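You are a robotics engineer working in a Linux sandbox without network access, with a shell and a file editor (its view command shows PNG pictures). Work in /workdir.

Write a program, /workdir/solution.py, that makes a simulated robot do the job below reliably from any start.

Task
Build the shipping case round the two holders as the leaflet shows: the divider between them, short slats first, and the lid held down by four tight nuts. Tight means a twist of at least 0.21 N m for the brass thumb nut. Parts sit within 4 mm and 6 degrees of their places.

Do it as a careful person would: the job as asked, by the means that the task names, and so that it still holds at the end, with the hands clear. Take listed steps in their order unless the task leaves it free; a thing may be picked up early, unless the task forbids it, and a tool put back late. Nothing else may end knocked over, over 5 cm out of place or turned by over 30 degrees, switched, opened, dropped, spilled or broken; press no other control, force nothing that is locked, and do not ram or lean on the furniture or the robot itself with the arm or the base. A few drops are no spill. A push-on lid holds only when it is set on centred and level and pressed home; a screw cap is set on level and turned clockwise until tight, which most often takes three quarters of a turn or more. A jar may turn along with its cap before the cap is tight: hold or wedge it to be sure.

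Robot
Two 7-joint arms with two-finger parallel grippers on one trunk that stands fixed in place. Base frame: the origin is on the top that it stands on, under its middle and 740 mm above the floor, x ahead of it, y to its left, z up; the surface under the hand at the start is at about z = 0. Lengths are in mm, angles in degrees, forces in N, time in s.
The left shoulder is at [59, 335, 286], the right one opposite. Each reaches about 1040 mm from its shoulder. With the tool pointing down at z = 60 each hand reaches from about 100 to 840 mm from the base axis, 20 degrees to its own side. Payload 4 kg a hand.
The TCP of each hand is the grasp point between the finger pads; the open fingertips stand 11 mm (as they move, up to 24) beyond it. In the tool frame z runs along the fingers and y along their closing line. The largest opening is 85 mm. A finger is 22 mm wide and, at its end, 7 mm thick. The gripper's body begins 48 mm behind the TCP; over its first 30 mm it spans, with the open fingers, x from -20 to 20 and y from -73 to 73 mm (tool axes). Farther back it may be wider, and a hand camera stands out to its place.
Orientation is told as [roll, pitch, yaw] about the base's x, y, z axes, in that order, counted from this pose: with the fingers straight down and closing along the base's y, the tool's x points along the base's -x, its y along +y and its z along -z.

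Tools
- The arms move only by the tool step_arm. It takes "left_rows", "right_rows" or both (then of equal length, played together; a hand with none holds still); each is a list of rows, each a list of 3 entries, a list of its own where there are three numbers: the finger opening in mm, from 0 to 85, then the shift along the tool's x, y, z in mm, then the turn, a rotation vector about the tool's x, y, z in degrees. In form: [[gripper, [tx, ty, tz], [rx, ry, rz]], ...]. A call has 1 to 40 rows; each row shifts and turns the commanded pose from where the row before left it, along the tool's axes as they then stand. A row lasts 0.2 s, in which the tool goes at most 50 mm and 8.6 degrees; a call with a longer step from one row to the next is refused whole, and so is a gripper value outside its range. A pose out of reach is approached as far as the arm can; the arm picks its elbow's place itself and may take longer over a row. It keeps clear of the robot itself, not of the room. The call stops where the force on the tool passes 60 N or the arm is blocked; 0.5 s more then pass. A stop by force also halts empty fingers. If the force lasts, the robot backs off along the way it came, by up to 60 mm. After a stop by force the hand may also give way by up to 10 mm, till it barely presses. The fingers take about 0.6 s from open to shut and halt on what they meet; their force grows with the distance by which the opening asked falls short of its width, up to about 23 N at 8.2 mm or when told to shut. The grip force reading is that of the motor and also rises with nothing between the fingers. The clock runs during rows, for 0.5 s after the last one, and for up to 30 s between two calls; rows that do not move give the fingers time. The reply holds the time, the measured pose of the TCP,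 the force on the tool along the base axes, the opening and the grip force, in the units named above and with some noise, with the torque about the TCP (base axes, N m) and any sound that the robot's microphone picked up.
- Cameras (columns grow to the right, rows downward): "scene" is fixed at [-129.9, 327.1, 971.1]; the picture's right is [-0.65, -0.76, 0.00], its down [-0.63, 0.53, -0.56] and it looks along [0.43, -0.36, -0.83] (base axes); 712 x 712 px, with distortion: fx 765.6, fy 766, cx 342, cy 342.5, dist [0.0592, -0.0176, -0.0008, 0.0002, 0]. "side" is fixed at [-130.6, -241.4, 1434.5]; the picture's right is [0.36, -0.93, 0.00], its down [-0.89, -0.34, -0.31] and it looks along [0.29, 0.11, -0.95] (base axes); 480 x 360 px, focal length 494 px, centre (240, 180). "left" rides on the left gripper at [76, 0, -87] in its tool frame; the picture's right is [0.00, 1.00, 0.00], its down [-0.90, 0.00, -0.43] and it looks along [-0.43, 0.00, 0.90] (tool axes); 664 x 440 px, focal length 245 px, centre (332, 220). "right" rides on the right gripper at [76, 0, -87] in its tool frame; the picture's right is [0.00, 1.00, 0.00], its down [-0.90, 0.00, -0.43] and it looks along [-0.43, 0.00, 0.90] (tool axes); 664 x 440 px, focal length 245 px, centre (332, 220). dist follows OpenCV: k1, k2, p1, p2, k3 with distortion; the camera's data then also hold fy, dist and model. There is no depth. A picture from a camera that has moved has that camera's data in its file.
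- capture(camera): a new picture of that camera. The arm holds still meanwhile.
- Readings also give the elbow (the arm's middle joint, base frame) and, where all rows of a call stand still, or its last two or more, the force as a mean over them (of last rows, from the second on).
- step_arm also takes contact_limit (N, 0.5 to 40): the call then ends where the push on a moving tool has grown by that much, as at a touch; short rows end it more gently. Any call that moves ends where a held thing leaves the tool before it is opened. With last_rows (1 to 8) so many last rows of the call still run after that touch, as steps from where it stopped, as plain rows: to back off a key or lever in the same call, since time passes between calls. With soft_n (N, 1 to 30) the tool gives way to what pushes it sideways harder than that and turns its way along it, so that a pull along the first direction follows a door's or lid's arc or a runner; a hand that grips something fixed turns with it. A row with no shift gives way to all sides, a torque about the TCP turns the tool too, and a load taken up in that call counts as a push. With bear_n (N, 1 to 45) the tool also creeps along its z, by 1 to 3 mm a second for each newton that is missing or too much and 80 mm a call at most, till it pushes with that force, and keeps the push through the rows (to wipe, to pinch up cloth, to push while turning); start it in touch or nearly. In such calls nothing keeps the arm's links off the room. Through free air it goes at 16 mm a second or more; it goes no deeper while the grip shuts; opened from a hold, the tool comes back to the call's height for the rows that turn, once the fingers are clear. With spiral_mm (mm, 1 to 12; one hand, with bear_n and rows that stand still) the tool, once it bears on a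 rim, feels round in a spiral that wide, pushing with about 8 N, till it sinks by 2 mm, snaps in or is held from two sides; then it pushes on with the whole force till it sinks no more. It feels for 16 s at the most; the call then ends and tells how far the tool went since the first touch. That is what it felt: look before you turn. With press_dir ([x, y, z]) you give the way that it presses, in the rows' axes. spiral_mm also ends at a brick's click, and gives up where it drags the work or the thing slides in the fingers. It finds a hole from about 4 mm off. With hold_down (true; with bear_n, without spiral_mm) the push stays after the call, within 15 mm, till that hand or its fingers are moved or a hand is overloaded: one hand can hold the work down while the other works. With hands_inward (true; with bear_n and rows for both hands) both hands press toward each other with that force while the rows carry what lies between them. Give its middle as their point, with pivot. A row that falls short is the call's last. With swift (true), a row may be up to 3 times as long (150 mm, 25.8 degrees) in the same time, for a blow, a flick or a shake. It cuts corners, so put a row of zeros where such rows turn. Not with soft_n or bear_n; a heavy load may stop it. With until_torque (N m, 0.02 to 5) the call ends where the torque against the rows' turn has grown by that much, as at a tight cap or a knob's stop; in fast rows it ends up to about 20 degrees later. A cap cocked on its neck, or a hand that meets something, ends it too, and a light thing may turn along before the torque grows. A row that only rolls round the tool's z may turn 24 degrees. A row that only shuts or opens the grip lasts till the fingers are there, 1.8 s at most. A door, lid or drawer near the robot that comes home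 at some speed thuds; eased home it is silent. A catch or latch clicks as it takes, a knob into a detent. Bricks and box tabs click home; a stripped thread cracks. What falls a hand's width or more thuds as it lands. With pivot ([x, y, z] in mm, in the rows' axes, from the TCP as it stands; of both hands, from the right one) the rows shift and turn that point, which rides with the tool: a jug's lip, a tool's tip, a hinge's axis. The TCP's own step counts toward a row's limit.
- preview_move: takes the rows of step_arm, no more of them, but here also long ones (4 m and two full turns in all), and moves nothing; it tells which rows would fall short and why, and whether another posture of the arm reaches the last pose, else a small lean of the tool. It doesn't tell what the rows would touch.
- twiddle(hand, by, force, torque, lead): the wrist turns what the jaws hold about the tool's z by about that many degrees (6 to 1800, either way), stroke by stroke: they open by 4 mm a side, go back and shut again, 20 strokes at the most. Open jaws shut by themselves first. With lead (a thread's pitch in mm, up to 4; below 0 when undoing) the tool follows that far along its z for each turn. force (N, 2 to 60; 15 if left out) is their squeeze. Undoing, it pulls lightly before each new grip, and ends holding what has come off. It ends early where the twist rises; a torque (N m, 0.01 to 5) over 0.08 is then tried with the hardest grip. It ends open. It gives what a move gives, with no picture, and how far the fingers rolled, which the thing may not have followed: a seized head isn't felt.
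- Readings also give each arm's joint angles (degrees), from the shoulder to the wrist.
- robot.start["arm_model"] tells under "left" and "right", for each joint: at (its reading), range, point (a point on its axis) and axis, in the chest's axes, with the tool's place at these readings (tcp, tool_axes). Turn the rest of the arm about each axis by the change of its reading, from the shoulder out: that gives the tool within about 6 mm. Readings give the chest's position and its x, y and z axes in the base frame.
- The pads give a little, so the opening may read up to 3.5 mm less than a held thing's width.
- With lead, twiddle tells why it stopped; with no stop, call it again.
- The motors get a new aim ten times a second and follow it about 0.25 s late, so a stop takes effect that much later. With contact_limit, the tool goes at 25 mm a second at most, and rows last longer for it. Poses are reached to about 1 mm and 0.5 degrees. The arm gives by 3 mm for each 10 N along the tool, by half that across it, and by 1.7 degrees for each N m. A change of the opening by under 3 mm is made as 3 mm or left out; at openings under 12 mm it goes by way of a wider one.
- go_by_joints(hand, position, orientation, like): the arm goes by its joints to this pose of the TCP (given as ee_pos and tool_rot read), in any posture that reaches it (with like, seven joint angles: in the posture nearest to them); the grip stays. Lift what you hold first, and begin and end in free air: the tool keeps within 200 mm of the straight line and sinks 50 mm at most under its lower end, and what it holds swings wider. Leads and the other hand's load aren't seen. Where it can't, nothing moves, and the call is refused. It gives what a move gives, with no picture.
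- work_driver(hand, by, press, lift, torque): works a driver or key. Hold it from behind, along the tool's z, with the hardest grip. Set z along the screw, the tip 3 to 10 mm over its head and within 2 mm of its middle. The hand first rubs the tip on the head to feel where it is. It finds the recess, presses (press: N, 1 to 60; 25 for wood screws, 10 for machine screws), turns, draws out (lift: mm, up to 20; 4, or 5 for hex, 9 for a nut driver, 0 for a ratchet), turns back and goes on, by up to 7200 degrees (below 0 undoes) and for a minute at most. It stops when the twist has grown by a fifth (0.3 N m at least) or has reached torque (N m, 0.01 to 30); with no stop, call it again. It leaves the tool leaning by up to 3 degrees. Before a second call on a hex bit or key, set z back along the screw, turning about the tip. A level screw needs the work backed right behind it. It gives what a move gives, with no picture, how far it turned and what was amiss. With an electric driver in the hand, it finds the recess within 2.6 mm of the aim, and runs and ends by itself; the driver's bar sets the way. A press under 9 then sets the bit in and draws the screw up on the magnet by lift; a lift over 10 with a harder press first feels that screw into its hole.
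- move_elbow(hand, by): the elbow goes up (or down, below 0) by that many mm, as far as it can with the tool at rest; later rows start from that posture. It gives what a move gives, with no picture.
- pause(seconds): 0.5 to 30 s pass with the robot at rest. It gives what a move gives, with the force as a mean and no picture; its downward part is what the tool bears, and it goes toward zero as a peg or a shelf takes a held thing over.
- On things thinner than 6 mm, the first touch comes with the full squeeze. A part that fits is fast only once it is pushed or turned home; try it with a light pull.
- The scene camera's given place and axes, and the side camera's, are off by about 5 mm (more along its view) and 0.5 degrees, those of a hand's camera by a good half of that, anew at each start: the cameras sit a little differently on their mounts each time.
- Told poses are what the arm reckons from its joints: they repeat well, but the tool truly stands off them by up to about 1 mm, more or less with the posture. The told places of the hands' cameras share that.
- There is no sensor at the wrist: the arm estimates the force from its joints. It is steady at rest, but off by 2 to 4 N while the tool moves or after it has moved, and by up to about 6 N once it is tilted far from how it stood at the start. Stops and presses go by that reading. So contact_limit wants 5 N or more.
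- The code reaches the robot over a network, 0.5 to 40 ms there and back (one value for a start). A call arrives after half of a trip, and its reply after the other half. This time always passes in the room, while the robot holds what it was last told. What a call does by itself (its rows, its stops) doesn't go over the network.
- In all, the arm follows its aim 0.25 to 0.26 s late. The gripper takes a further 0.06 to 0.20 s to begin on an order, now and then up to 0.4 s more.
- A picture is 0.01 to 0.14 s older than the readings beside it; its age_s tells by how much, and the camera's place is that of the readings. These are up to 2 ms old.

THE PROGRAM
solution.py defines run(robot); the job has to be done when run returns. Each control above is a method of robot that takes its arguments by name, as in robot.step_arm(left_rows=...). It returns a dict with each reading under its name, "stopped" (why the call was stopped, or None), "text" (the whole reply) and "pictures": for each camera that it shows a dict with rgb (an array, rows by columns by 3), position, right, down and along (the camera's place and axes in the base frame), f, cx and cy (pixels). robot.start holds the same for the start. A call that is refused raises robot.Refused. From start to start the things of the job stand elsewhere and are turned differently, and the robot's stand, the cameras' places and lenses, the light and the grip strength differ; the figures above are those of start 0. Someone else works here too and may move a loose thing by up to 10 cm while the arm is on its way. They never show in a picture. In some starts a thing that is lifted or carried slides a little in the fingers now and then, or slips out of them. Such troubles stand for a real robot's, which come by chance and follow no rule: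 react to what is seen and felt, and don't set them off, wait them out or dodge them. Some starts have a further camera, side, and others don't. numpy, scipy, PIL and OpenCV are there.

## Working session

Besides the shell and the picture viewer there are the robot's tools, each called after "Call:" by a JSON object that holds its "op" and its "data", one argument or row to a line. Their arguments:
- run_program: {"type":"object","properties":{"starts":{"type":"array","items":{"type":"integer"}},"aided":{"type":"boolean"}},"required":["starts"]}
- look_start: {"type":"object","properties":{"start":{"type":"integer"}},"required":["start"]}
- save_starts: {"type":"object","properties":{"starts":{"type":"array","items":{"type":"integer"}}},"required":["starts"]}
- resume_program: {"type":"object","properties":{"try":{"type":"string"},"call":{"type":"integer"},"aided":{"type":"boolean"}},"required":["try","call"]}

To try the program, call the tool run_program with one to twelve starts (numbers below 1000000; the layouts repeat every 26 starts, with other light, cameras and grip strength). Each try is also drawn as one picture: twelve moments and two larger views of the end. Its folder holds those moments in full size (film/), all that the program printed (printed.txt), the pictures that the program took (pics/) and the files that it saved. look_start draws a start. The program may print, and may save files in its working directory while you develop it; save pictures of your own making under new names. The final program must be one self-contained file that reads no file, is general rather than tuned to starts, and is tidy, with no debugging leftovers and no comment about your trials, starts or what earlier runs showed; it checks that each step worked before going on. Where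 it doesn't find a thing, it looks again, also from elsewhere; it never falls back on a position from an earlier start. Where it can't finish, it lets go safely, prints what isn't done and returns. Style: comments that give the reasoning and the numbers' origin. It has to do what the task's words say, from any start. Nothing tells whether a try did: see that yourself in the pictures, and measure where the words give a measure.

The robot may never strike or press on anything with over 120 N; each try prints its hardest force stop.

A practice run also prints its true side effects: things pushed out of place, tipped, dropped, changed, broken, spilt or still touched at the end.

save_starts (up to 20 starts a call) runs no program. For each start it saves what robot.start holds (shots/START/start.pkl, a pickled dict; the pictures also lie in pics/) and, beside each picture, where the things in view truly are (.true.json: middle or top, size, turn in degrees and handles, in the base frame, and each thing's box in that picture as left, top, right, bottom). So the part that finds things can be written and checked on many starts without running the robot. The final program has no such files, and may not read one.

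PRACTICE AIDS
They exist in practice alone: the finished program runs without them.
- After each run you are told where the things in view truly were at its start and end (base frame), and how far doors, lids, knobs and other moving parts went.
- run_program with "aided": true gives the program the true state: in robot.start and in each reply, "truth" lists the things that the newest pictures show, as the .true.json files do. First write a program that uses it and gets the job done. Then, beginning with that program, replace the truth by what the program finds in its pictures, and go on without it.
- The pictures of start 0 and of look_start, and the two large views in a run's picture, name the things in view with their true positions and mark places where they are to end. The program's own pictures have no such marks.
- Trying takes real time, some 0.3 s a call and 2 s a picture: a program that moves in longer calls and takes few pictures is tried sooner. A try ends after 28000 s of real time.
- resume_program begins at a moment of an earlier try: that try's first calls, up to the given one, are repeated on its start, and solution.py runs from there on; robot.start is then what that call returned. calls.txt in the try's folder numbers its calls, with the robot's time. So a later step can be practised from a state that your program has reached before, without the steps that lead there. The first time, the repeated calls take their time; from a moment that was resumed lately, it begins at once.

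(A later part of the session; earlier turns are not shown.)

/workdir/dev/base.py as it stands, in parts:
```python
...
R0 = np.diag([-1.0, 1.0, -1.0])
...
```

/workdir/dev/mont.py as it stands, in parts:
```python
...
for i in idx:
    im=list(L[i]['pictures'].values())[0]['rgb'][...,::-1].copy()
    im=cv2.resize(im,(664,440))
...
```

View /workdir/tmp/a.jpg

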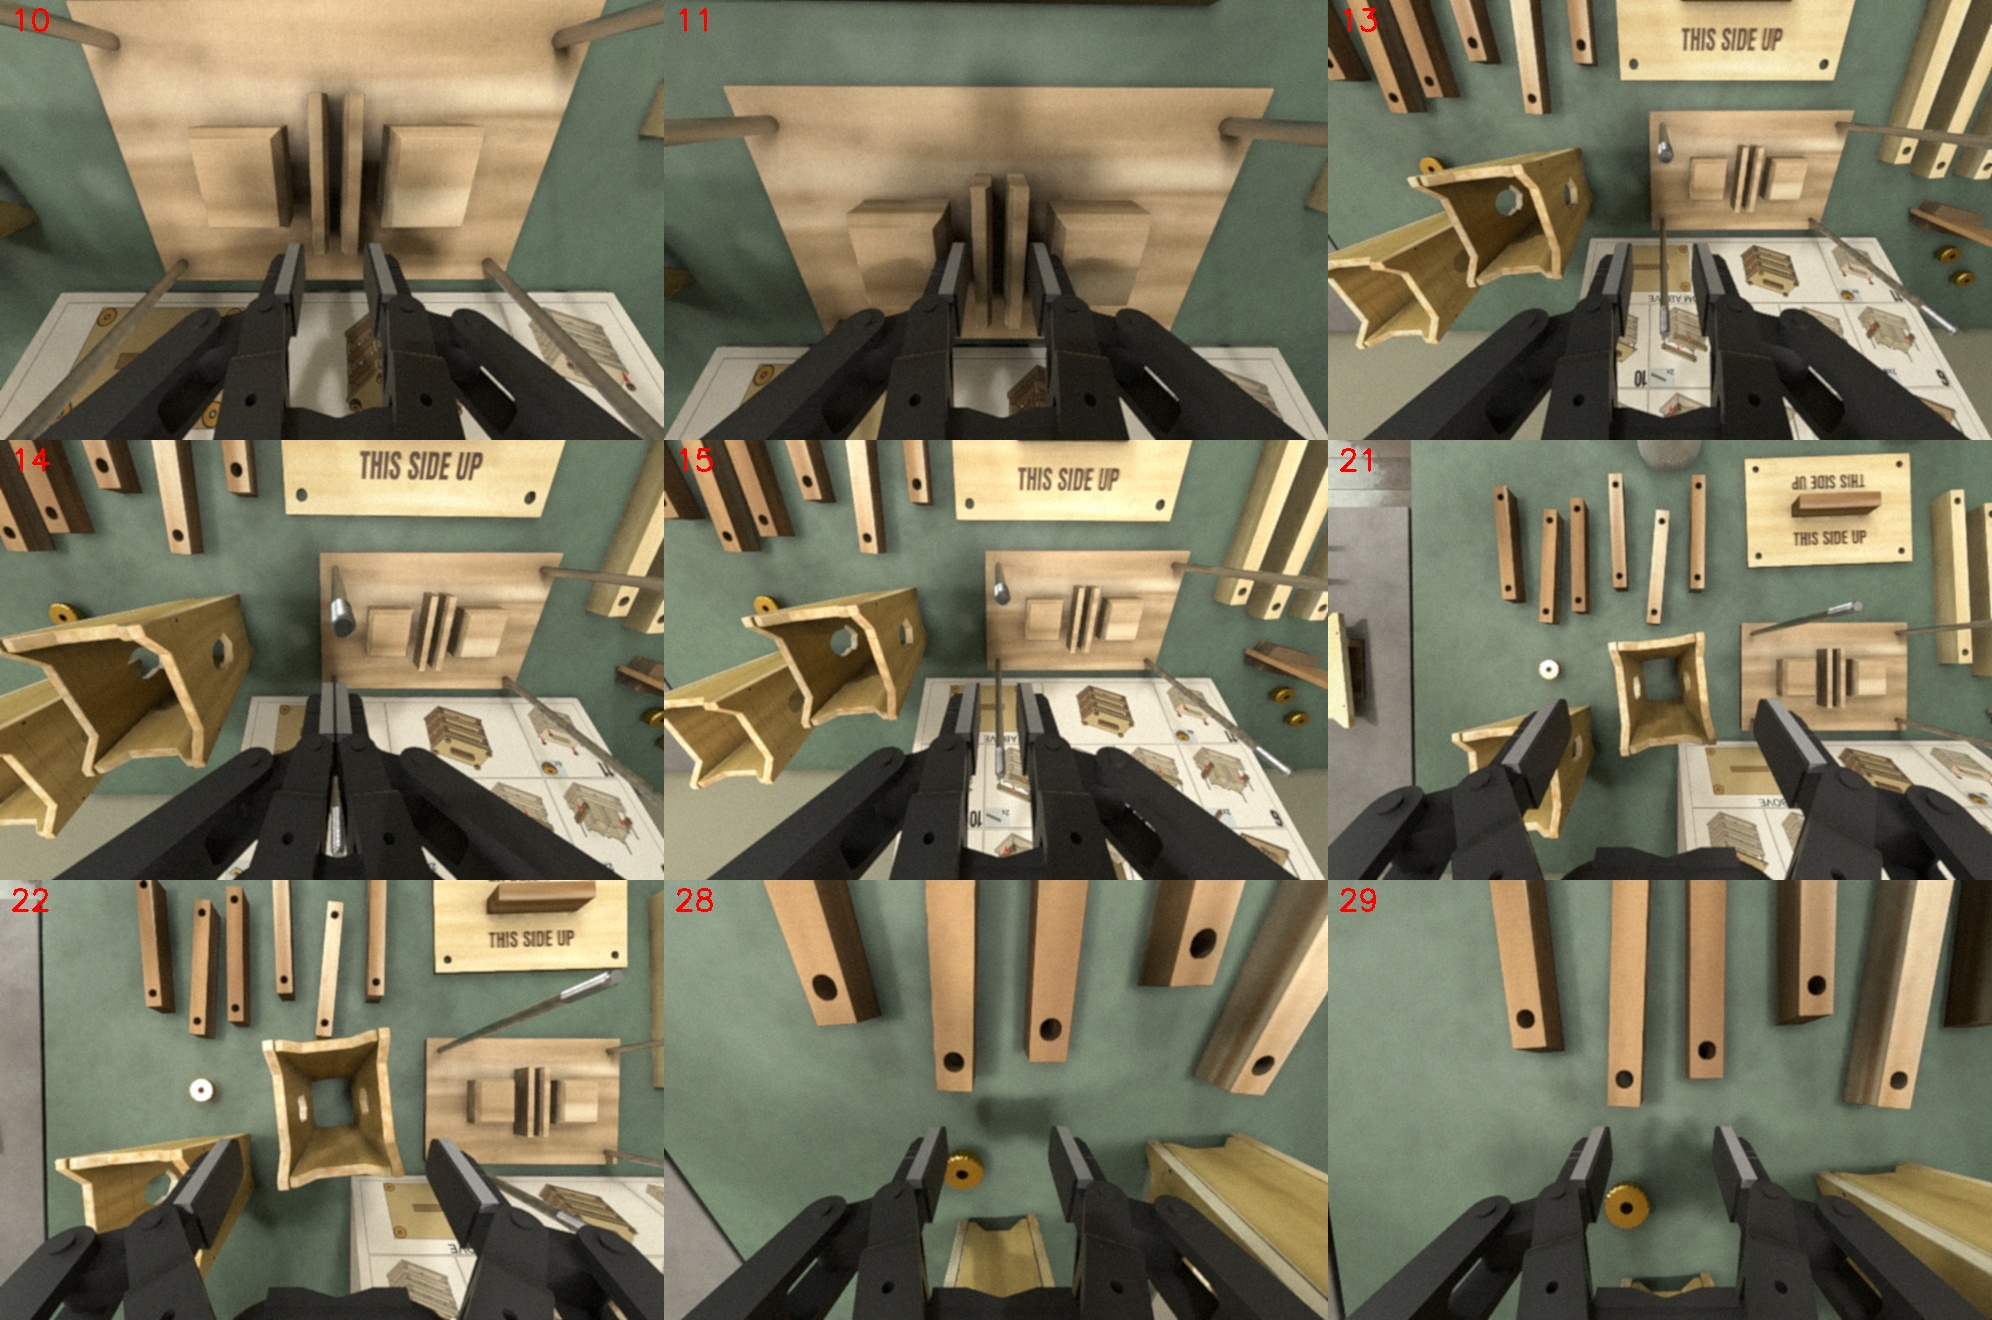

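```bash
cd /workdir && cat > dev/geo.py <<'EOF'
import pickle, numpy as np, cv2
from scipy.spatial.transform import Rotation as Rot
from scipy.optimize import least_squares
from scipy import ndimage as ndi
class View:
    def __init__(s, p, he=np.zeros(6)):
        s.rgb=p['rgb']; s.img=s.rgb.astype(np.float32)
        R=np.array([p['right'],p['down'],p['along']],float); U,_,Vt=np.linalg.svd(R); s.R0=U@Vt
        s.p0=np.array(p['position'],float); s.f=p['f']; s.c=np.array([p['cx'],p['cy']])-0.5
        s.set(he)
    def set(s,he):
        s.pos=s.p0+s.R0.T@he[:3]; s.R=Rot.from_rotvec(he[3:6],degrees=True).as_matrix()@s.R0
    def proj(s,P):
        q=(np.asarray(P,float)-s.pos)@s.R.T
        return q[...,:2]/np.maximum(q[...,2:],1e-3)*s.f+s.c
    def ray(s,uv):
        uv=np.asarray(uv,float); d=np.concatenate([(uv-s.c)/s.f,np.ones(uv.shape[:-1]+(1,))],-1)
        return d@s.R
    def onz(s,uv,z):
        d=s.ray(uv); return s.pos+d*((z-s.pos[2])/d[...,2:])
    def samp(s,uv):
        sh=uv.shape[:-1]; uv=uv.reshape(-1,2)
        return np.stack([ndi.map_coordinates(s.img[...,k],[uv[:,1],uv[:,0]],order=1,mode='nearest') for k in range(3)],-1).reshape(sh+(3,))
    def warp(s,z,x0,x1,y0,y1,res=1.):
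        X,Y=np.meshgrid(np.arange(x0,x1,res),np.arange(y0,y1,res),indexing='ij')
        uv=s.proj(np.stack([X,Y,X*0+z],-1)).astype(np.float32)
        return cv2.remap(s.rgb,uv[...,0],uv[...,1],cv2.INTER_CUBIC)
def circle_fit(v,c,r,rng=3.5):
    c=np.array(c,float); a=np.linspace(0,2*np.pi,32,endpoint=False); d=np.stack([np.cos(a),np.sin(a),0*a],-1)
    for it in range(4):
        t=np.arange(-rng,rng+.01,0.2)
        P=c+d[:,None]*(r+t)[None,:,None]; uv=v.proj(P)
        if uv.min()<1 or uv[...,0].max()>662 or uv[...,1].max()>438: return None
        I=v.samp(uv)[...,0]; g=ndi.gaussian_filter1d(I,2.5,axis=1,order=1,mode='nearest')
        k=g.argmax(1); w=np.clip(g-0.5*g.max(1,keepdims=True),0,None); e=(w*t).sum(1)/(w.sum(1)+1e-9)
        A=np.c_[d[:,:2],np.ones(32)]; W=np.ones(32)
        for _ in range(4):
            x=np.linalg.lstsq(A*W[:,None],e*W,rcond=None)[0]; res=e-A@x; W=1/np.sqrt(1+(res/.3)**2)
        c[:2]+=x[:2]; rr=r+x[2]; rng=2.5
    return c,rr,np.sqrt(np.mean(res**2)),np.median(g.max(1))
def holes(v,z,r=5):
    x0,x1,y0,y1=60,620,-680,680
    W=v.warp(z,x0,x1,y0,y1).astype(np.float32)[...,0]
    yy,xx=np.mgrid[-9:10,-9:10]; rr=np.hypot(xx,yy)
    inner=cv2.filter2D(W,-1,(rr<3.3)/(rr<3.3).sum())
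    ring=cv2.erode(cv2.GaussianBlur(W,(0,0),.8),((rr>6.6)&(rr<7.6)).astype(np.uint8))
    sc=(ring-inner)/(ring+20)
    pk=(sc==ndi.maximum_filter(sc,11))&(sc>.2)&(ring>70)
    out=[]
    for i,j in zip(*np.nonzero(pk)):
        f=circle_fit(v,[x0+i,y0+j,z],r)
        if f and f[2]<.45 and 3.8<f[1]<6.5: out.append(f)
    return out
EOF
cat > dev/cal1.py <<'EOF'
from geo import *
L=pickle.load(open('../runs/004_start0/log.pkl','rb'))
HE={}
for cam in ['right','left']:
    V={i:View(d['pictures'][cam]) for i,d in enumerate(L) if cam in d['pictures']}
    obs=[];pts=[]
    for z in (27,7):
      for i,v in V.items():
        for c,r,res,g in holes(v,z):
            lid=(130<c[0]<320 and -240<c[1]<10)
            if lid!=(z==7) or c[0]>450: continue
            dd=[np.linalg.norm(p-c) for p in pts]
            if dd and min(dd)<12: k=int(np.argmin(dd))
            else: pts.append(c); k=len(pts)-1
            obs.append((i,k,v.proj(c),r,np.linalg.norm(v.pos-c)))
    cnt=np.bincount([o[1] for o in obs]); keep=[k for k in range(len(pts)) if cnt[k]>=3]
    obs=[(o[0],keep.index(o[1]))+o[2:] for o in obs if o[1] in keep]; pts=np.array([pts[k] for k in keep])
    ids=sorted(set(o[0] for o in obs)); n=len(pts)
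    for sig in (1e-3,.3):
        def f(x):
            P=x[6:6+3*n].reshape(-1,3); D=x[6+3*n:].reshape(-1,6); r=[]
            for j,i in enumerate(ids):
                V[i].set(x[:6]+D[j]); oo=[o for o in obs if o[0]==i]
                r.append((V[i].proj(P[[o[1] for o in oo]])-np.array([o[2] for o in oo])).ravel()/.15)
            r.append((D/np.array([1,1,1,.2,.2,.2])/sig).ravel()); return np.concatenate(r)
        s=least_squares(f,np.r_[np.zeros(6),pts.ravel(),np.zeros(6*len(ids))],loss='soft_l1',x_scale='jac',max_nfev=40)
        r=s.fun[:2*len(obs)]*.15
        print(cam,sig,'he',s.x[:6].round(2),'rms px',np.sqrt(np.mean(r**2)).round(3),np.median(abs(r)).round(3),len(obs))
    P=s.x[6:6+3*n].reshape(-1,3); D=s.x[6+3*n:].reshape(-1,6)
    print('D std',D.std(0).round(2))
    for k in np.lexsort((P[:,0],(P[:,1]/25).round())):
        d=np.linalg.norm(P-P[k],axis=1); d=d[(abs(P[:,2]-P[k,2])<5)&((abs(d-130)<2.5)|(abs(d-212)<2.5))]
        print(P[k].round(1),'r',np.mean([o[3] for o in obs if o[1]==k]).round(2),d.round(2),end=' | ')
    print()
    HE[cam]=s.x[:6]
    for j,i in enumerate(ids): HE[i]=s.x[:6]+D[j]
pickle.dump(HE,open('he0.pkl','wb'))
EOF
cd dev && time python3 cal1.py
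```

```text
right 0.001 he [-1.91 -0.92  8.33  0.27 -0.11  0.01] rms px 0.14 0.083 337
right 0.3 he [-1.21  0.19  1.52  0.14 -0.02 -0.  ] rms px 0.127 0.04 337
D std [1.39 0.84 0.78 0.09 0.07 0.06]
[ 153.3 -565.    29.7] r 4.3 [] | [ 278.7 -555.5   29.5] r 4.47 [] | [ 185.6 -497.3   29.7] r 4.29 [210.51] | [ 311.  -503.7   29.4] r 4.42 [] | [ 170.3 -459.6   29.8] r 4.33 [] | [ 295.8 -459.    29.4] r 4.44 [] | [ 137.2 -406.4   29.9] r 4.33 [] | [ 261.9 -399.4   25.7] r 4.98 [] | [ 262.7 -401.6   29.7] r 4.4 [] | [ 187.8 -342.6   29.8] r 4.3 [] | [ 312.7 -353.9   29.7] r 4.39 [] | [ 313.4 -349.9   25. ] r 4.9 [] | [ 139.4 -291.9   29.8] r 4.4 [210.51] | [ 265.  -293.8   29.8] r 4.46 [] | [ 279.1 -244.     9.7] r 4.58 [] | [ 108.4 -207.1   16.5] r 4.41 [] | [ 228.2 -201.8   10.2] r 4.79 [] | [154.9 -34.5   9.8] r 4.71 [] | [280.5 -35.4   9.4] r 4.77 [] | [161.8  64.7  28.8] r 4.54 [214.11] | [370.2  76.5  28.4] r 4.52 [212.57 212.86] | [179.9 112.1  28.7] r 4.48 [128.41] | [388.4 126.   28.1] r 4.42 [212.57] | [181.2 173.8  28.4] r 4.47 [212.57 212.57] | [390.  183.8  27.9] r 4.47 [] | [369.5 220.1  27.8] r 4.43 [] | [161.3 239.2  28.4] r 4.46 [128.41] | [179.7 278.   28.1] r 4.47 [214.11] | [388.7 288.6  27.8] r 4.45 [212.86] | [220.1 333.2  27.9] r 4.39 [] | 
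left 0.001 he [ 1.37  0.27 -0.44  0.28 -0.13 -0.02] rms px 0.13 0.069 110
left 0.3 he [ 1.64 -0.27 -0.01  0.33 -0.09 -0.08] rms px 0.045 0.028 110
D std [0.11 0.04 0.08 0.01 0.01 0.01]
[ 230.6 -202.2    7.5] r 4.82 [] | [224.3   4.    7.8] r 4.91 [] | [165.2  60.9  26.6] r 4.66 [210.35] | [370.7  72.4  26.3] r 4.85 [209.56 209.58] | [182.7 107.4  26.2] r 4.7 [] | [388.4 121.2  26.4] r 4.82 [209.54] | [184.2 168.   26.2] r 4.7 [209.58 209.54] | [390.  178.   26.4] r 4.83 [] | [164.5 232.5  26.2] r 4.7 [] | [369.8 213.7  26.3] r 4.85 [] | [182.7 270.5  26.1] r 4.71 [210.35] | [388.7 281.2  26.3] r 4.86 [209.56] | [222.7 324.9  26.2] r 4.73 [] | [415.  399.1  26.3] r 4.86 [] | 
real	0m30.264s
user	0m37.608s
sys	0m1.573s
```

```bash
cd /workdir/dev && cat >> geo.py <<'EOF'
def gn(f,x0,it=8,eps=1e-3,hub=None):
    x=np.array(x0,float)
    for _ in range(it):
        r=f(x); J=np.stack([(f(x+eps*e)-r)/eps for e in np.eye(len(x))],1)
        w=np.ones(len(r)) if hub is None else 1/np.sqrt(1+(r/hub)**2)
        x=x-np.linalg.lstsq(J*w[:,None],r*w,rcond=None)[0]
    return x,f(x)
EOF
cat > cal2.py <<'EOF'
from geo import *
L=pickle.load(open('../runs/004_start0/log.pkl','rb'))
L2=pickle.load(open('../runs/003_start0/log.pkl','rb'))
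HE={}
for cam in ['right','left']:
    V={i:View(d['pictures'][cam]) for i,d in enumerate(L) if cam in d['pictures']}
    obs=[];pts=[]
    for z in (27,7):
      for i,v in V.items():
        if cam=='right': v.set(np.array([-1,0,7,.2,-.1,0]))
        for c,r,res,g in holes(v,z):
            lid=(130<c[0]<320 and -240<c[1]<10)
            if lid!=(z==7) or c[0]>450: continue
            dd=[np.linalg.norm(p-c) for p in pts]
            if dd and min(dd)<12: k=int(np.argmin(dd))
            else: pts.append(c); k=len(pts)-1
            obs.append((i,k,v.proj(c),r,np.linalg.norm(v.pos-c)))
    cnt=np.bincount([o[1] for o in obs]); keep=[k for k in range(len(pts)) if cnt[k]>=4]
    obs=[(o[0],keep.index(o[1]))+o[2:] for o in obs if o[1] in keep]; pts=np.array([pts[k] for k in keep])
    ids=sorted(set(o[0] for o in obs)); n=len(pts)
    O={i:([o[1] for o in obs if o[0]==i],np.array([o[2] for o in obs if o[0]==i])) for i in ids}
    for sig in (1e-3,.2):
        def f(x):
            P=x[6:6+3*n].reshape(-1,3); D=x[6+3*n:].reshape(-1,6); r=[]
            for j,i in enumerate(ids):
                V[i].set(x[:6]+D[j])
                r.append((V[i].proj(P[O[i][0]])-O[i][1]).ravel()/.1)
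            r.append((D/np.array([1,1,1,.2,.2,.2])/sig).ravel()); return np.concatenate(r)
        x,r=gn(f,np.r_[np.zeros(6),pts.ravel(),np.zeros(6*len(ids))],hub=3,it=8)
        r=r[:2*len(obs)]*.1
        print(cam,sig,'he',x[:6].round(2),'rms px',np.sqrt(np.mean(r**2)).round(3),np.median(abs(r)).round(3),len(obs))
    P=x[6:6+3*n].reshape(-1,3); D=x[6+3*n:].reshape(-1,6)
    print('D std',D.std(0).round(2))
    for k in np.lexsort((P[:,0],(P[:,1]/25).round())):
        d=np.linalg.norm(P-P[k],axis=1); d=d[(abs(P[:,2]-P[k,2])<5)&((abs(d-124)<1.5)|(abs(d-206)<1.5))]
        print(P[k].round(1),'r',np.mean([o[3] for o in obs if o[1]==k]).round(2),d.round(2),end=' | ')
    print()
    HE[cam]=x[:6]
    for j,i in enumerate(ids): HE[i]=x[:6]+D[j]
pickle.dump(HE,open('he0.pkl','wb'))
EOF
time python3 cal2.py
```

```text
right 0.001 he [-1.91 -0.91  8.32  0.27 -0.11  0.01] rms px 0.142 0.089 337
right 0.2 he [-1.85 -0.87  8.34  0.26 -0.1  -0.  ] rms px 0.047 0.03 337
D std [0.09 0.07 0.1  0.01 0.01 0.01]
[ 157.5 -560.7   27. ] r 4.25 [123.84] | [ 281.  -551.7   26.9] r 4.37 [123.84] | [ 189.1 -494.1   26.9] r 4.22 [123.93] | [ 312.9 -500.4   26.9] r 4.33 [123.93] | [ 173.8 -457.    26.8] r 4.26 [123.97] | [ 297.8 -456.1   27. ] r 4.35 [123.97] | [ 141.1 -404.5   26.7] r 4.25 [123.99] | [ 265.  -399.8   26.9] r 4.37 [123.99] | [ 191.  -341.6   26.8] r 4.23 [123.96] | [ 314.4 -352.7   26.9] r 4.36 [123.96] | [ 143.3 -291.5   26.7] r 4.31 [124.] | [ 267.3 -293.3   26.9] r 4.37 [124.] | [ 281.3 -243.9    8.3] r 4.52 [205.8] | [ 231.  -202.6    7.7] r 4.7 [205.88] | [282.4 -38.1   7.6] r 4.69 [205.8  123.84] | [158.6 -37.3   7.5] r 4.62 [123.84] | [224.4   3.2   7.6] r 4.59 [205.88] | [165.3  60.4  26.6] r 4.44 [205.89] | [370.9  72.2  26.7] r 4.44 [205.89] | [183.2 107.1  26.6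] r 4.4 [205.88] | [388.7 121.   26.5] r 4.35 [205.88] | [184.6 167.7  26.4] r 4.4 [205.88] | [390.2 177.6  26.6] r 4.4 [205.88] | [164.9 232.   26.5] r 4.38 [205.9] | [370.  213.3  26.5] r 4.37 [205.9] | [183.1 270.2  26.3] r 4.4 [205.92] | [388.7 280.6  26.6] r 4.39 [205.92] | 
left 0.001 he [ 1.25  0.17 -0.36  0.29 -0.16 -0.03] rms px 0.126 0.068 101
left 0.2 he [ 1.5  -0.26 -0.1   0.33 -0.11 -0.06] rms px 0.044 0.028 101
D std [0.09 0.04 0.09 0.01 0.01 0.01]
[370.7  72.4  26.4] r 4.85 [] | [182.9 107.3  26.4] r 4.7 [206.07] | [388.5 121.2  26.5] r 4.82 [206.07] | [184.2 167.9  26.4] r 4.7 [206.09] | [390.1 177.9  26.5] r 4.83 [206.09] | [164.6 232.4  26.3] r 4.7 [206.12] | [369.8 213.6  26.4] r 4.85 [206.12] | [182.7 270.4  26.3] r 4.71 [206.23] | [388.7 281.2  26.4] r 4.86 [206.23] | [222.7 324.8  26.3] r 4.73 [206.1] | [414.9 399.1  26.4] r 4.86 [206.1] | 
real	0m18.661s
user	0m19.977s
sys	0m1.653s
```

```bash
cd /workdir/dev && cat > ld0.py <<'EOF'
from geo import *
L=pickle.load(open('../runs/004_start0/log.pkl','rb')); HE=pickle.load(open('he0.pkl','rb'))
V={}
for i,d in enumerate(L):
    for c,p in d['pictures'].items():
        if c in HE: V[i]=View(p,HE.get(i,HE[c]))
def crop(i,x0,y0,x1,y1,s=4,segs=()):
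    im=cv2.resize(V[i].rgb[y0:y1,x0:x1,::-1],None,fx=s,fy=s,interpolation=cv2.INTER_CUBIC)
    for a,b in segs:
        q=(V[i].proj(np.array([a,b]))-[x0,y0]+.5)*s-.5
        cv2.line(im,tuple((q[0]*16).astype(int)),tuple((q[1]*16).astype(int)),(255,0,0),1,cv2.LINE_AA,4)
    for x in range(x0-x0%20+20,x1,20): cv2.putText(im,str(x),(int((x-x0+.5)*s)-12,20),0,.4,(0,0,255),1); cv2.line(im,(int((x-x0+.5)*s),0),(int((x-x0+.5)*s),8),(0,0,255))
    for y in range(y0-y0%20+20,y1,20): cv2.putText(im,str(y),(10,int((y-y0+.5)*s)+4),0,.4,(0,0,255),1); cv2.line(im,(0,int((y-y0+.5)*s)),(8,int((y-y0+.5)*s)),(0,0,255))
    return im
def tri(*obs):
    A=np.zeros((3,3));b=np.zeros(3)
    for i,u,v in obs:
        d=V[i].ray([u,v]);d/=np.linalg.norm(d);M=np.eye(3)-np.outer(d,d);A+=M;b+=M@V[i].pos
    return np.linalg.solve(A,b)
EOF
python3 -c "
from ld0 import *
a=crop(14,0,130,260,400,4); b=crop(22,250,135,420,320,4)
b=cv2.copyMakeBorder(b,0,a.shape[0]-b.shape[0],0,0,0)
c=crop(14,315,115,375,200,4); b[740:1080,:240]=c
c=crop(22,550,80,640,140,4); b[740:980,240:600]=c
cv2.imwrite('../tmp/a.jpg',np.hstack([a,b]))
"
```

```text
(no output)
```

View /workdir/tmp/a.jpg

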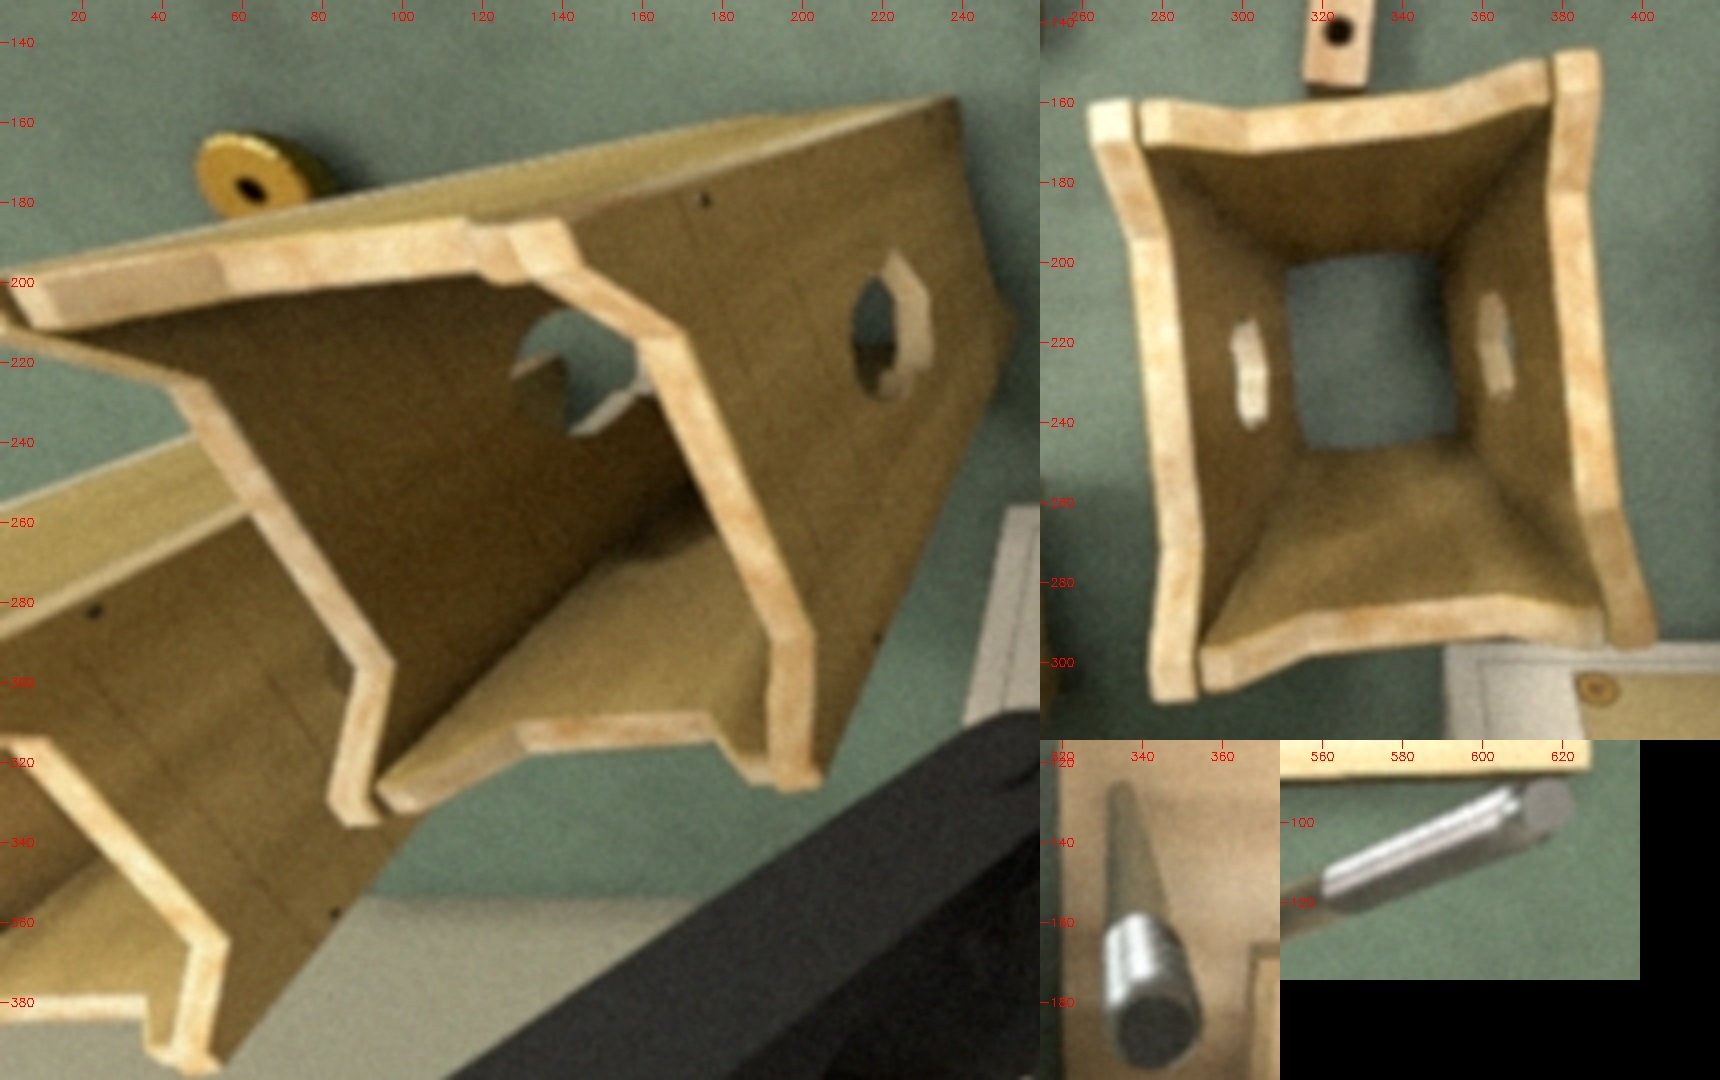

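```bash
cd /workdir/dev && python3 -c "
from ld0 import *
Rz=Rot.from_euler('z',5.8,degrees=True).as_matrix(); c=np.array([407,-343,0])
def t(n,a,b): print(n,((tri((22,)+a,(14,)+b)-c)@Rz).round(1))
t('horn',(388.5,147),(139,184));t('horn in',(378,148),(126.5,185));t('horn2',(389.5,157),(144,195))
t('slope',(386,182),(170,212));t('slope in',(376,183),(158,214));t('slope',(393.5,262),(202.5,287));t('slope in',(383,263),(191,289))
t('horn',(403,296),(204.5,326.5));t('sl in',(290,271),(97.5,295));t('sl',(279,271),(88,296));t('horn',(277.5,309.5),(84,336))
t('n',(302,162),(53,192));t('n in',(302,172),(56,204));t('n',(352,157),(116,184));t('n in',(352,167),(119,197))
t('n in',(317,287),(130,309));t('n',(317,298),(130,318.5));t('n in',(365,283.5),(177,307)); t('n horn',(275,160),(3,199)); t('n horn in',(275,171),(8,211))
print(((V[14].onz([[238,153],[253,208]],0)-c)@Rz).round(1))
print(tri((22,616.5,96),(14,342.5,187.5)))
a=crop(10,170,80,500,280,4)
b=np.hstack([crop(38,240,130,420,300,3),crop(36,240,130,420,300,3),crop(37,290,130,370,300,3)])
d=np.hstack([crop(28,265,265,345,320,6),crop(29,260,300,340,355,6),crop(22,170,180,230,235,6)])
cv2.imwrite('../tmp/a.jpg',np.vstack([a,b,d]))
"
```

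```text
horn [-47.9  39.9 157.1]
horn in [-48.   33.3 156.8]
horn2 [-42.   39.9 156.9]
slope [-27.6  39.3 144.3]
slope in [-27.4  32.4 144.7]
slope [ 27.5  39.4 143.3]
slope in [ 27.4  32.  144.3]
horn [ 47.3  40.5 157.3]
sl in [ 26.7 -32.4 143.8]
sl [ 26.6 -39.7 143.5]
horn [ 47.5 -39.9 158.2]
n [-46.  -16.2 146.7]
n in [-39.4 -16.9 147.9]
n [-46.5  17.7 145.2]
n in [-39.6  16.9 146.3]
n in [ 39.4 -14.7 145.3]
n [ 45.7 -15.3 148. ]
n in [ 40.2  18.3 145.8]
n horn [-46.9 -32.3 155.5]
n horn in [-40.3 -33.1 156. ]
[[-34.6  29.3   0. ]
 [ 30.2  30.3   0. ]]
[ 343.05008025 -213.10955145  198.5354917 ]
```

View /workdir/tmp/a.jpg

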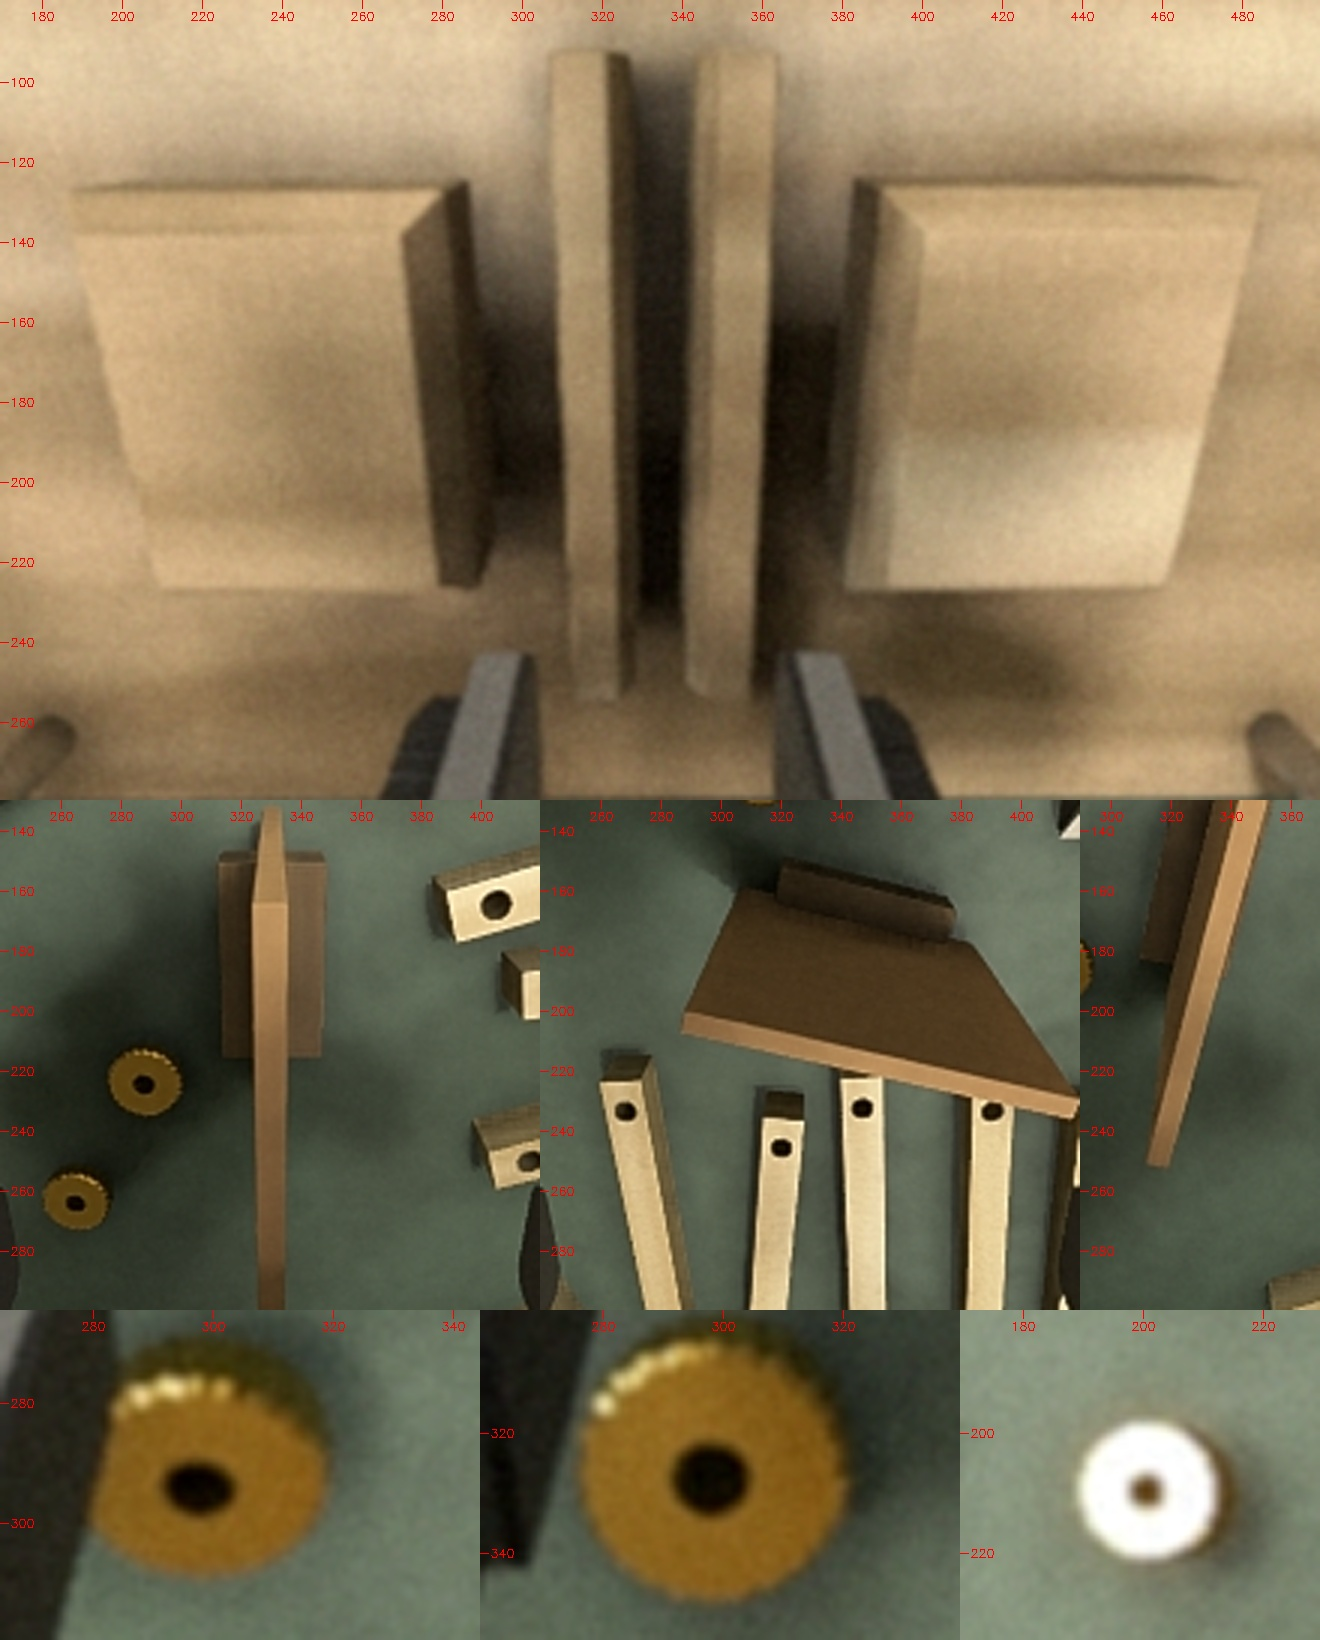

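```bash
cd /workdir/dev && cat > meas.py <<'EOF'
from ld0 import *
import sys
GAM=float(sys.argv[1]) if len(sys.argv)>1 else 2.2
def seg(a,b,n=8,m=.12):
    a=np.array(a,float);b=np.array(b,float);t=np.linspace(m,1-m,n)[:,None]
    return np.c_[a+(b-a)*t,np.tile((b-a)/np.linalg.norm(b-a),(n,1))]
def circ(c,r,n=24):
    a=np.linspace(0,2*np.pi,n,endpoint=False)
    return np.c_[c[0]+r*np.cos(a),c[1]+r*np.sin(a),c[2]+0*a,-np.sin(a),np.cos(a),0*a]
def place(E,x,y,yaw):
    R=Rot.from_euler('z',yaw,degrees=True).as_matrix()
    return np.c_[E[:,:3]@R.T+[x,y,0],E[:,3:]@R.T]
def measure(v,E,reach):
    uv=v.proj(E[:,:3]); t=v.proj(E[:,:3]+.1*E[:,3:])-uv; t/=np.linalg.norm(t,axis=1,keepdims=True)+1e-9; n=t[:,::-1]*[1,-1]
    s=np.arange(-reach-2,reach+2.01,.25)
    pr=sum(v.samp(uv[:,None]+n[:,None]*s[None,:,None]+k*t[:,None]) for k in(-1,0,1))/3
    g=np.linalg.norm(ndi.gaussian_filter1d(pr,2,axis=1,order=1,mode='nearest'),axis=2)*4
    gl=np.linalg.norm(ndi.gaussian_filter1d((pr/255)**GAM,2,axis=1,order=1,mode='nearest'),axis=2)
    k=np.where(abs(s)<=reach,gl,0).argmax(1); i=np.arange(len(k))
    w=np.clip(gl-.6*gl[i,k][:,None],0,None)*(abs(s[None]-s[k][:,None])<=2)
    e=(w*s).sum(1)/(w.sum(1)+1e-12)
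    ok=(g[i,k]>5)&(abs(s[k])<reach-.01)&(uv>3).all(1)&(uv<[660,436]).all(1)&(pr.max(2).min(1)>-1)&((uv[:,1]<238)|(pr[:,:,0].min(1)>62))
    return uv+n*e[:,None],n,ok
def fit(model,x0,ids,names,reach=(4,3,2,2,1.5),sig=3):
    x=np.array(x0,float)
    for R in reach:
        M={i:measure(V[i],model(x,V[i]),R) for i in ids}
        def f(y):
            return np.concatenate([((V[i].proj(model(y,V[i])[:,:3])-M[i][0])*M[i][1]).sum(1)[M[i][2]] for i in ids]+[(y-x0)/sig*.3])
        x,r=gn(f,x,it=4,hub=.3)
    print(dict(zip(names.split(),x.round(2).tolist())),'n',len(r),'med',np.median(abs(r)).round(2))
    return x
def sym(*es):
    E=np.vstack(es); return np.vstack([E*np.array([a,b,1,a,b,1]) for a in(1,-1) for b in (1,-1)])
def rodsil(v,c,r,z0,z1):
    d=np.array(c)-v.pos[:2]; D=np.linalg.norm(d); d/=D; n=np.array([-d[1],d[0]]); k=np.sqrt(max(1-(r/D)**2,0))
    return np.vstack([seg(np.r_[c+s*n*r*k-d*r*r/D,z0],np.r_[c+s*n*r*k-d*r*r/D,z1],10) for s in(1,-1)])
if __name__=='__main__':
    fl=[0,1,2,3,4,6,7,8,9,10,11,12,13,14,15,17,21,22]
    fit(lambda x,v:place(sym(seg([x[3],0,x[5]],[x[3],x[4],x[5]]),seg([0,x[4],x[5]],[x[3],x[4],x[5]])),*x[:3]),[405,-110,0,77,118,8],[6,7,8,9,10,11,12],'x y yaw hx hy z')
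    def rods(x,v,z0,z1): return np.vstack([rodsil(v,place(np.array([[a*x[3],b*x[4],0,0,0,0]]),*x[:3])[0,:2],x[5],z0,z1) for a in(1,-1) for b in(1,-1)])
    fit(lambda x,v:rods(x,v,60,170),[405,-110,0,62,103,3],fl,'x y yaw hx hy r',reach=(2,2,1.5))
    fit(lambda x,v:rods(x,v,180,196),[405,-110,0,62,103,3],fl,'x y yaw hx hy r',reach=(2,2,1.5))
    fit(lambda x,v:circ(x[:3],x[3]),[343,-213,198.5,2.5],[13,14,15,22,7,8,12],'x y z r',reach=(1.5,1.5,1))
    for i in ([21,22,27,28,29,30],):
        c=tri((22,200.5,209.5),(29,297.7,327.5));print(c)
        fit(lambda x,v:np.vstack([circ(x[:3],x[3]),circ(x[:3],x[4])]),[*V[22].onz([200.5,209.5],10),12,3],[21,22,27],'x y z R r',reach=(2,2,1.5))
        fit(lambda x,v:np.vstack([circ(x[:3],x[3]),circ(x[:3],x[4])]),[*V[29].onz([297.7,327.5],10),12,3],[28,29,27,30],'x y z R r',reach=(3,2,1.5))
    fit(lambda x,v:circ(x[:3],x[3]),[297.8,-456.1,27,4.5],[28,29,22],'x y z r',reach=(2,2,1.5))
    fit(lambda x,v:circ(x[:3],x[3]),[390.1,177.9,26.5,4.5],[39,40,38,37],'x y z r',reach=(2,2,1.5))
    fit(lambda x,v:circ(x[:3],x[3]),[282.4,-38.1,7.6,4.5],[17,18,19,13,14],'x y z r',reach=(2,2,1.5))
    c=np.array([405,-110,0])
    print('block top',[(V[10].onz(u,z)-c).round(1) for z in (22,24,26,28) for u in([270,138],[279,226],[400,137])])
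    print('rail top',[(V[10].onz(u,z)-c).round(1) for z in (28,33,38) for u in([307,93],[321,93],[349,92],[363,92],[313,254])])
    print('foot',[(V[10].onz(u,8)-c).round(1) for u in([286,125],[384,124],[292,215])])
EOF
python3 meas.py 2.2; python3 meas.py 1.0 | head -12;  python3 -c "
from ld0 import *
a=crop(11,170,160,500,300,4)
b=crop(19,170,40,500,200,4)
cv2.imwrite('../tmp/a.jpg',np.vstack([a,b]))"
```

```text
{'x': 405.03, 'y': -110.08, 'yaw': 0.04, 'hx': 76.91, 'hy': 117.83, 'z': 11.32} n 356 med 0.09
{'x': 404.97, 'y': -110.02, 'yaw': 0.03, 'hx': 61.91, 'hy': 103.01, 'r': 3.72} n 921 med 0.19
{'x': 405.16, 'y': -109.88, 'yaw': -0.04, 'hx': 61.73, 'hy': 102.26, 'r': 3.37} n 464 med 0.35
{'x': 343.01, 'y': -212.96, 'z': 198.49, 'r': 2.97} n 143 med 0.16
[ 392.41770473 -502.7039364    15.37369091]
{'x': 392.64, 'y': -502.7, 'z': 14.98, 'R': 13.19, 'r': 3.66} n 149 med 0.09
{'x': 392.6, 'y': -502.6, 'z': 15.24, 'R': 13.04, 'r': 3.78} n 129 med 0.12
{'x': 297.78, 'y': -456.19, 'z': 26.93, 'r': 5.11} n 76 med 0.14
{'x': 390.07, 'y': 177.87, 'z': 26.5, 'r': 5.1} n 81 med 0.04
{'x': 282.45, 'y': -37.96, 'z': 7.46, 'r': 5.08} n 102 med 0.11
block top [array([-20.2, -32.3,  22. ]), array([ 29. , -32.6,  22. ]), array([-20.4,  32.2,  22. ]), array([-20.4, -31.8,  24. ]), array([ 28. , -32.2,  24. ]), array([-20.6,  31.7,  24. ]), array([-20.7, -31.3,  26. ]), array([ 27. , -31.7,  26. ]), array([-20.9,  31.2,  26. ]), array([-20.9, -30.8,  28. ]), array([ 26. , -31.2,  28. ]), array([-21.1,  30.6,  28. ])]
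rail top [array([-39.8, -12.4,  28. ]), array([-39.8,  -6.3,  28. ]), array([-40.1,   6. ,  28. ]), array([-40.1,  12.2,  28. ]), array([ 44.6, -12.9,  28. ]), array([-39.6, -12. ,  33. ]), array([-39.6,  -6.1,  33. ]), array([-39.9,   5.7,  33. ]), array([-39.9,  11.6,  33. ]), array([ 41.2, -12.5,  33. ]), array([-39.5, -11.5,  38. ]), array([-39.5,  -5.9,  38. ]), array([-39.8,   5.4,  38. ]), array([-39.8,  11.1,  38. ]), array([ 37.9, -12. ,  38. ])]
foot [array([-25. , -26.3,   8. ]), array([-25.3,  26.5,   8. ]), array([ 28.4, -27.1,   8. ])]
{'x': 405.27, 'y': -110.08, 'yaw': 0.04, 'hx': 77.3, 'hy': 118.26, 'z': 11.02} n 353 med 0.1
{'x': 404.97, 'y': -110.0, 'yaw': 0.03, 'hx': 61.86, 'hy': 102.99, 'r': 3.56} n 926 med 0.27
{'x': 405.59, 'y': -109.87, 'yaw': -0.05, 'hx': 62.12, 'hy': 102.23, 'r': 3.16} n 529 med 0.4
{'x': 342.97, 'y': -213.01, 'z': 198.4, 'r': 3.09} n 145 med 0.22
[ 392.41770473 -502.7039364    15.37369091]
{'x': 392.66, 'y': -502.69, 'z': 14.94, 'R': 13.58, 'r': 2.99} n 149 med 0.1
{'x': 392.84, 'y': -502.66, 'z': 14.57, 'R': 13.35, 'r': 3.07} n 125 med 0.12
{'x': 297.79, 'y': -456.2, 'z': 27.25, 'r': 4.81} n 76 med 0.24
{'x': 390.1, 'y': 177.9, 'z': 26.61, 'r': 4.83} n 80 med 0.04
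{'x': 282.46, 'y': -37.92, 'z': 7.3, 'r': 4.67} n 102 med 0.11
block top [array([-20.2, -32.3,  22. ]), array([ 29. , -32.6,  22. ]), array([-20.4,  32.2,  22. ]), array([-20.4, -31.8,  24. ]), array([ 28. , -32.2,  24. ]), array([-20.6,  31.7,  24. ]), array([-20.7, -31.3,  26. ]), array([ 27. , -31.7,  26. ]), array([-20.9,  31.2,  26. ]), array([-20.9, -30.8,  28. ]), array([ 26. , -31.2,  28. ]), array([-21.1,  30.6,  28. ])]
rail top [array([-39.8, -12.4,  28. ]), array([-39.8,  -6.3,  28. ]), array([-40.1,   6. ,  28. ]), array([-40.1,  12.2,  28. ]), array([ 44.6, -12.9,  28. ]), array([-39.6, -12. ,  33. ]), array([-39.6,  -6.1,  33. ]), array([-39.9,   5.7,  33. ]), array([-39.9,  11.6,  33. ]), array([ 41.2, -12.5,  33. ]), array([-39.5, -11.5,  38. ]), array([-39.5,  -5.9,  38. ]), array([-39.8,   5.4,  38. ]), array([-39.8,  11.1,  38. ]), array([ 37.9, -12. ,  38. ])]
```

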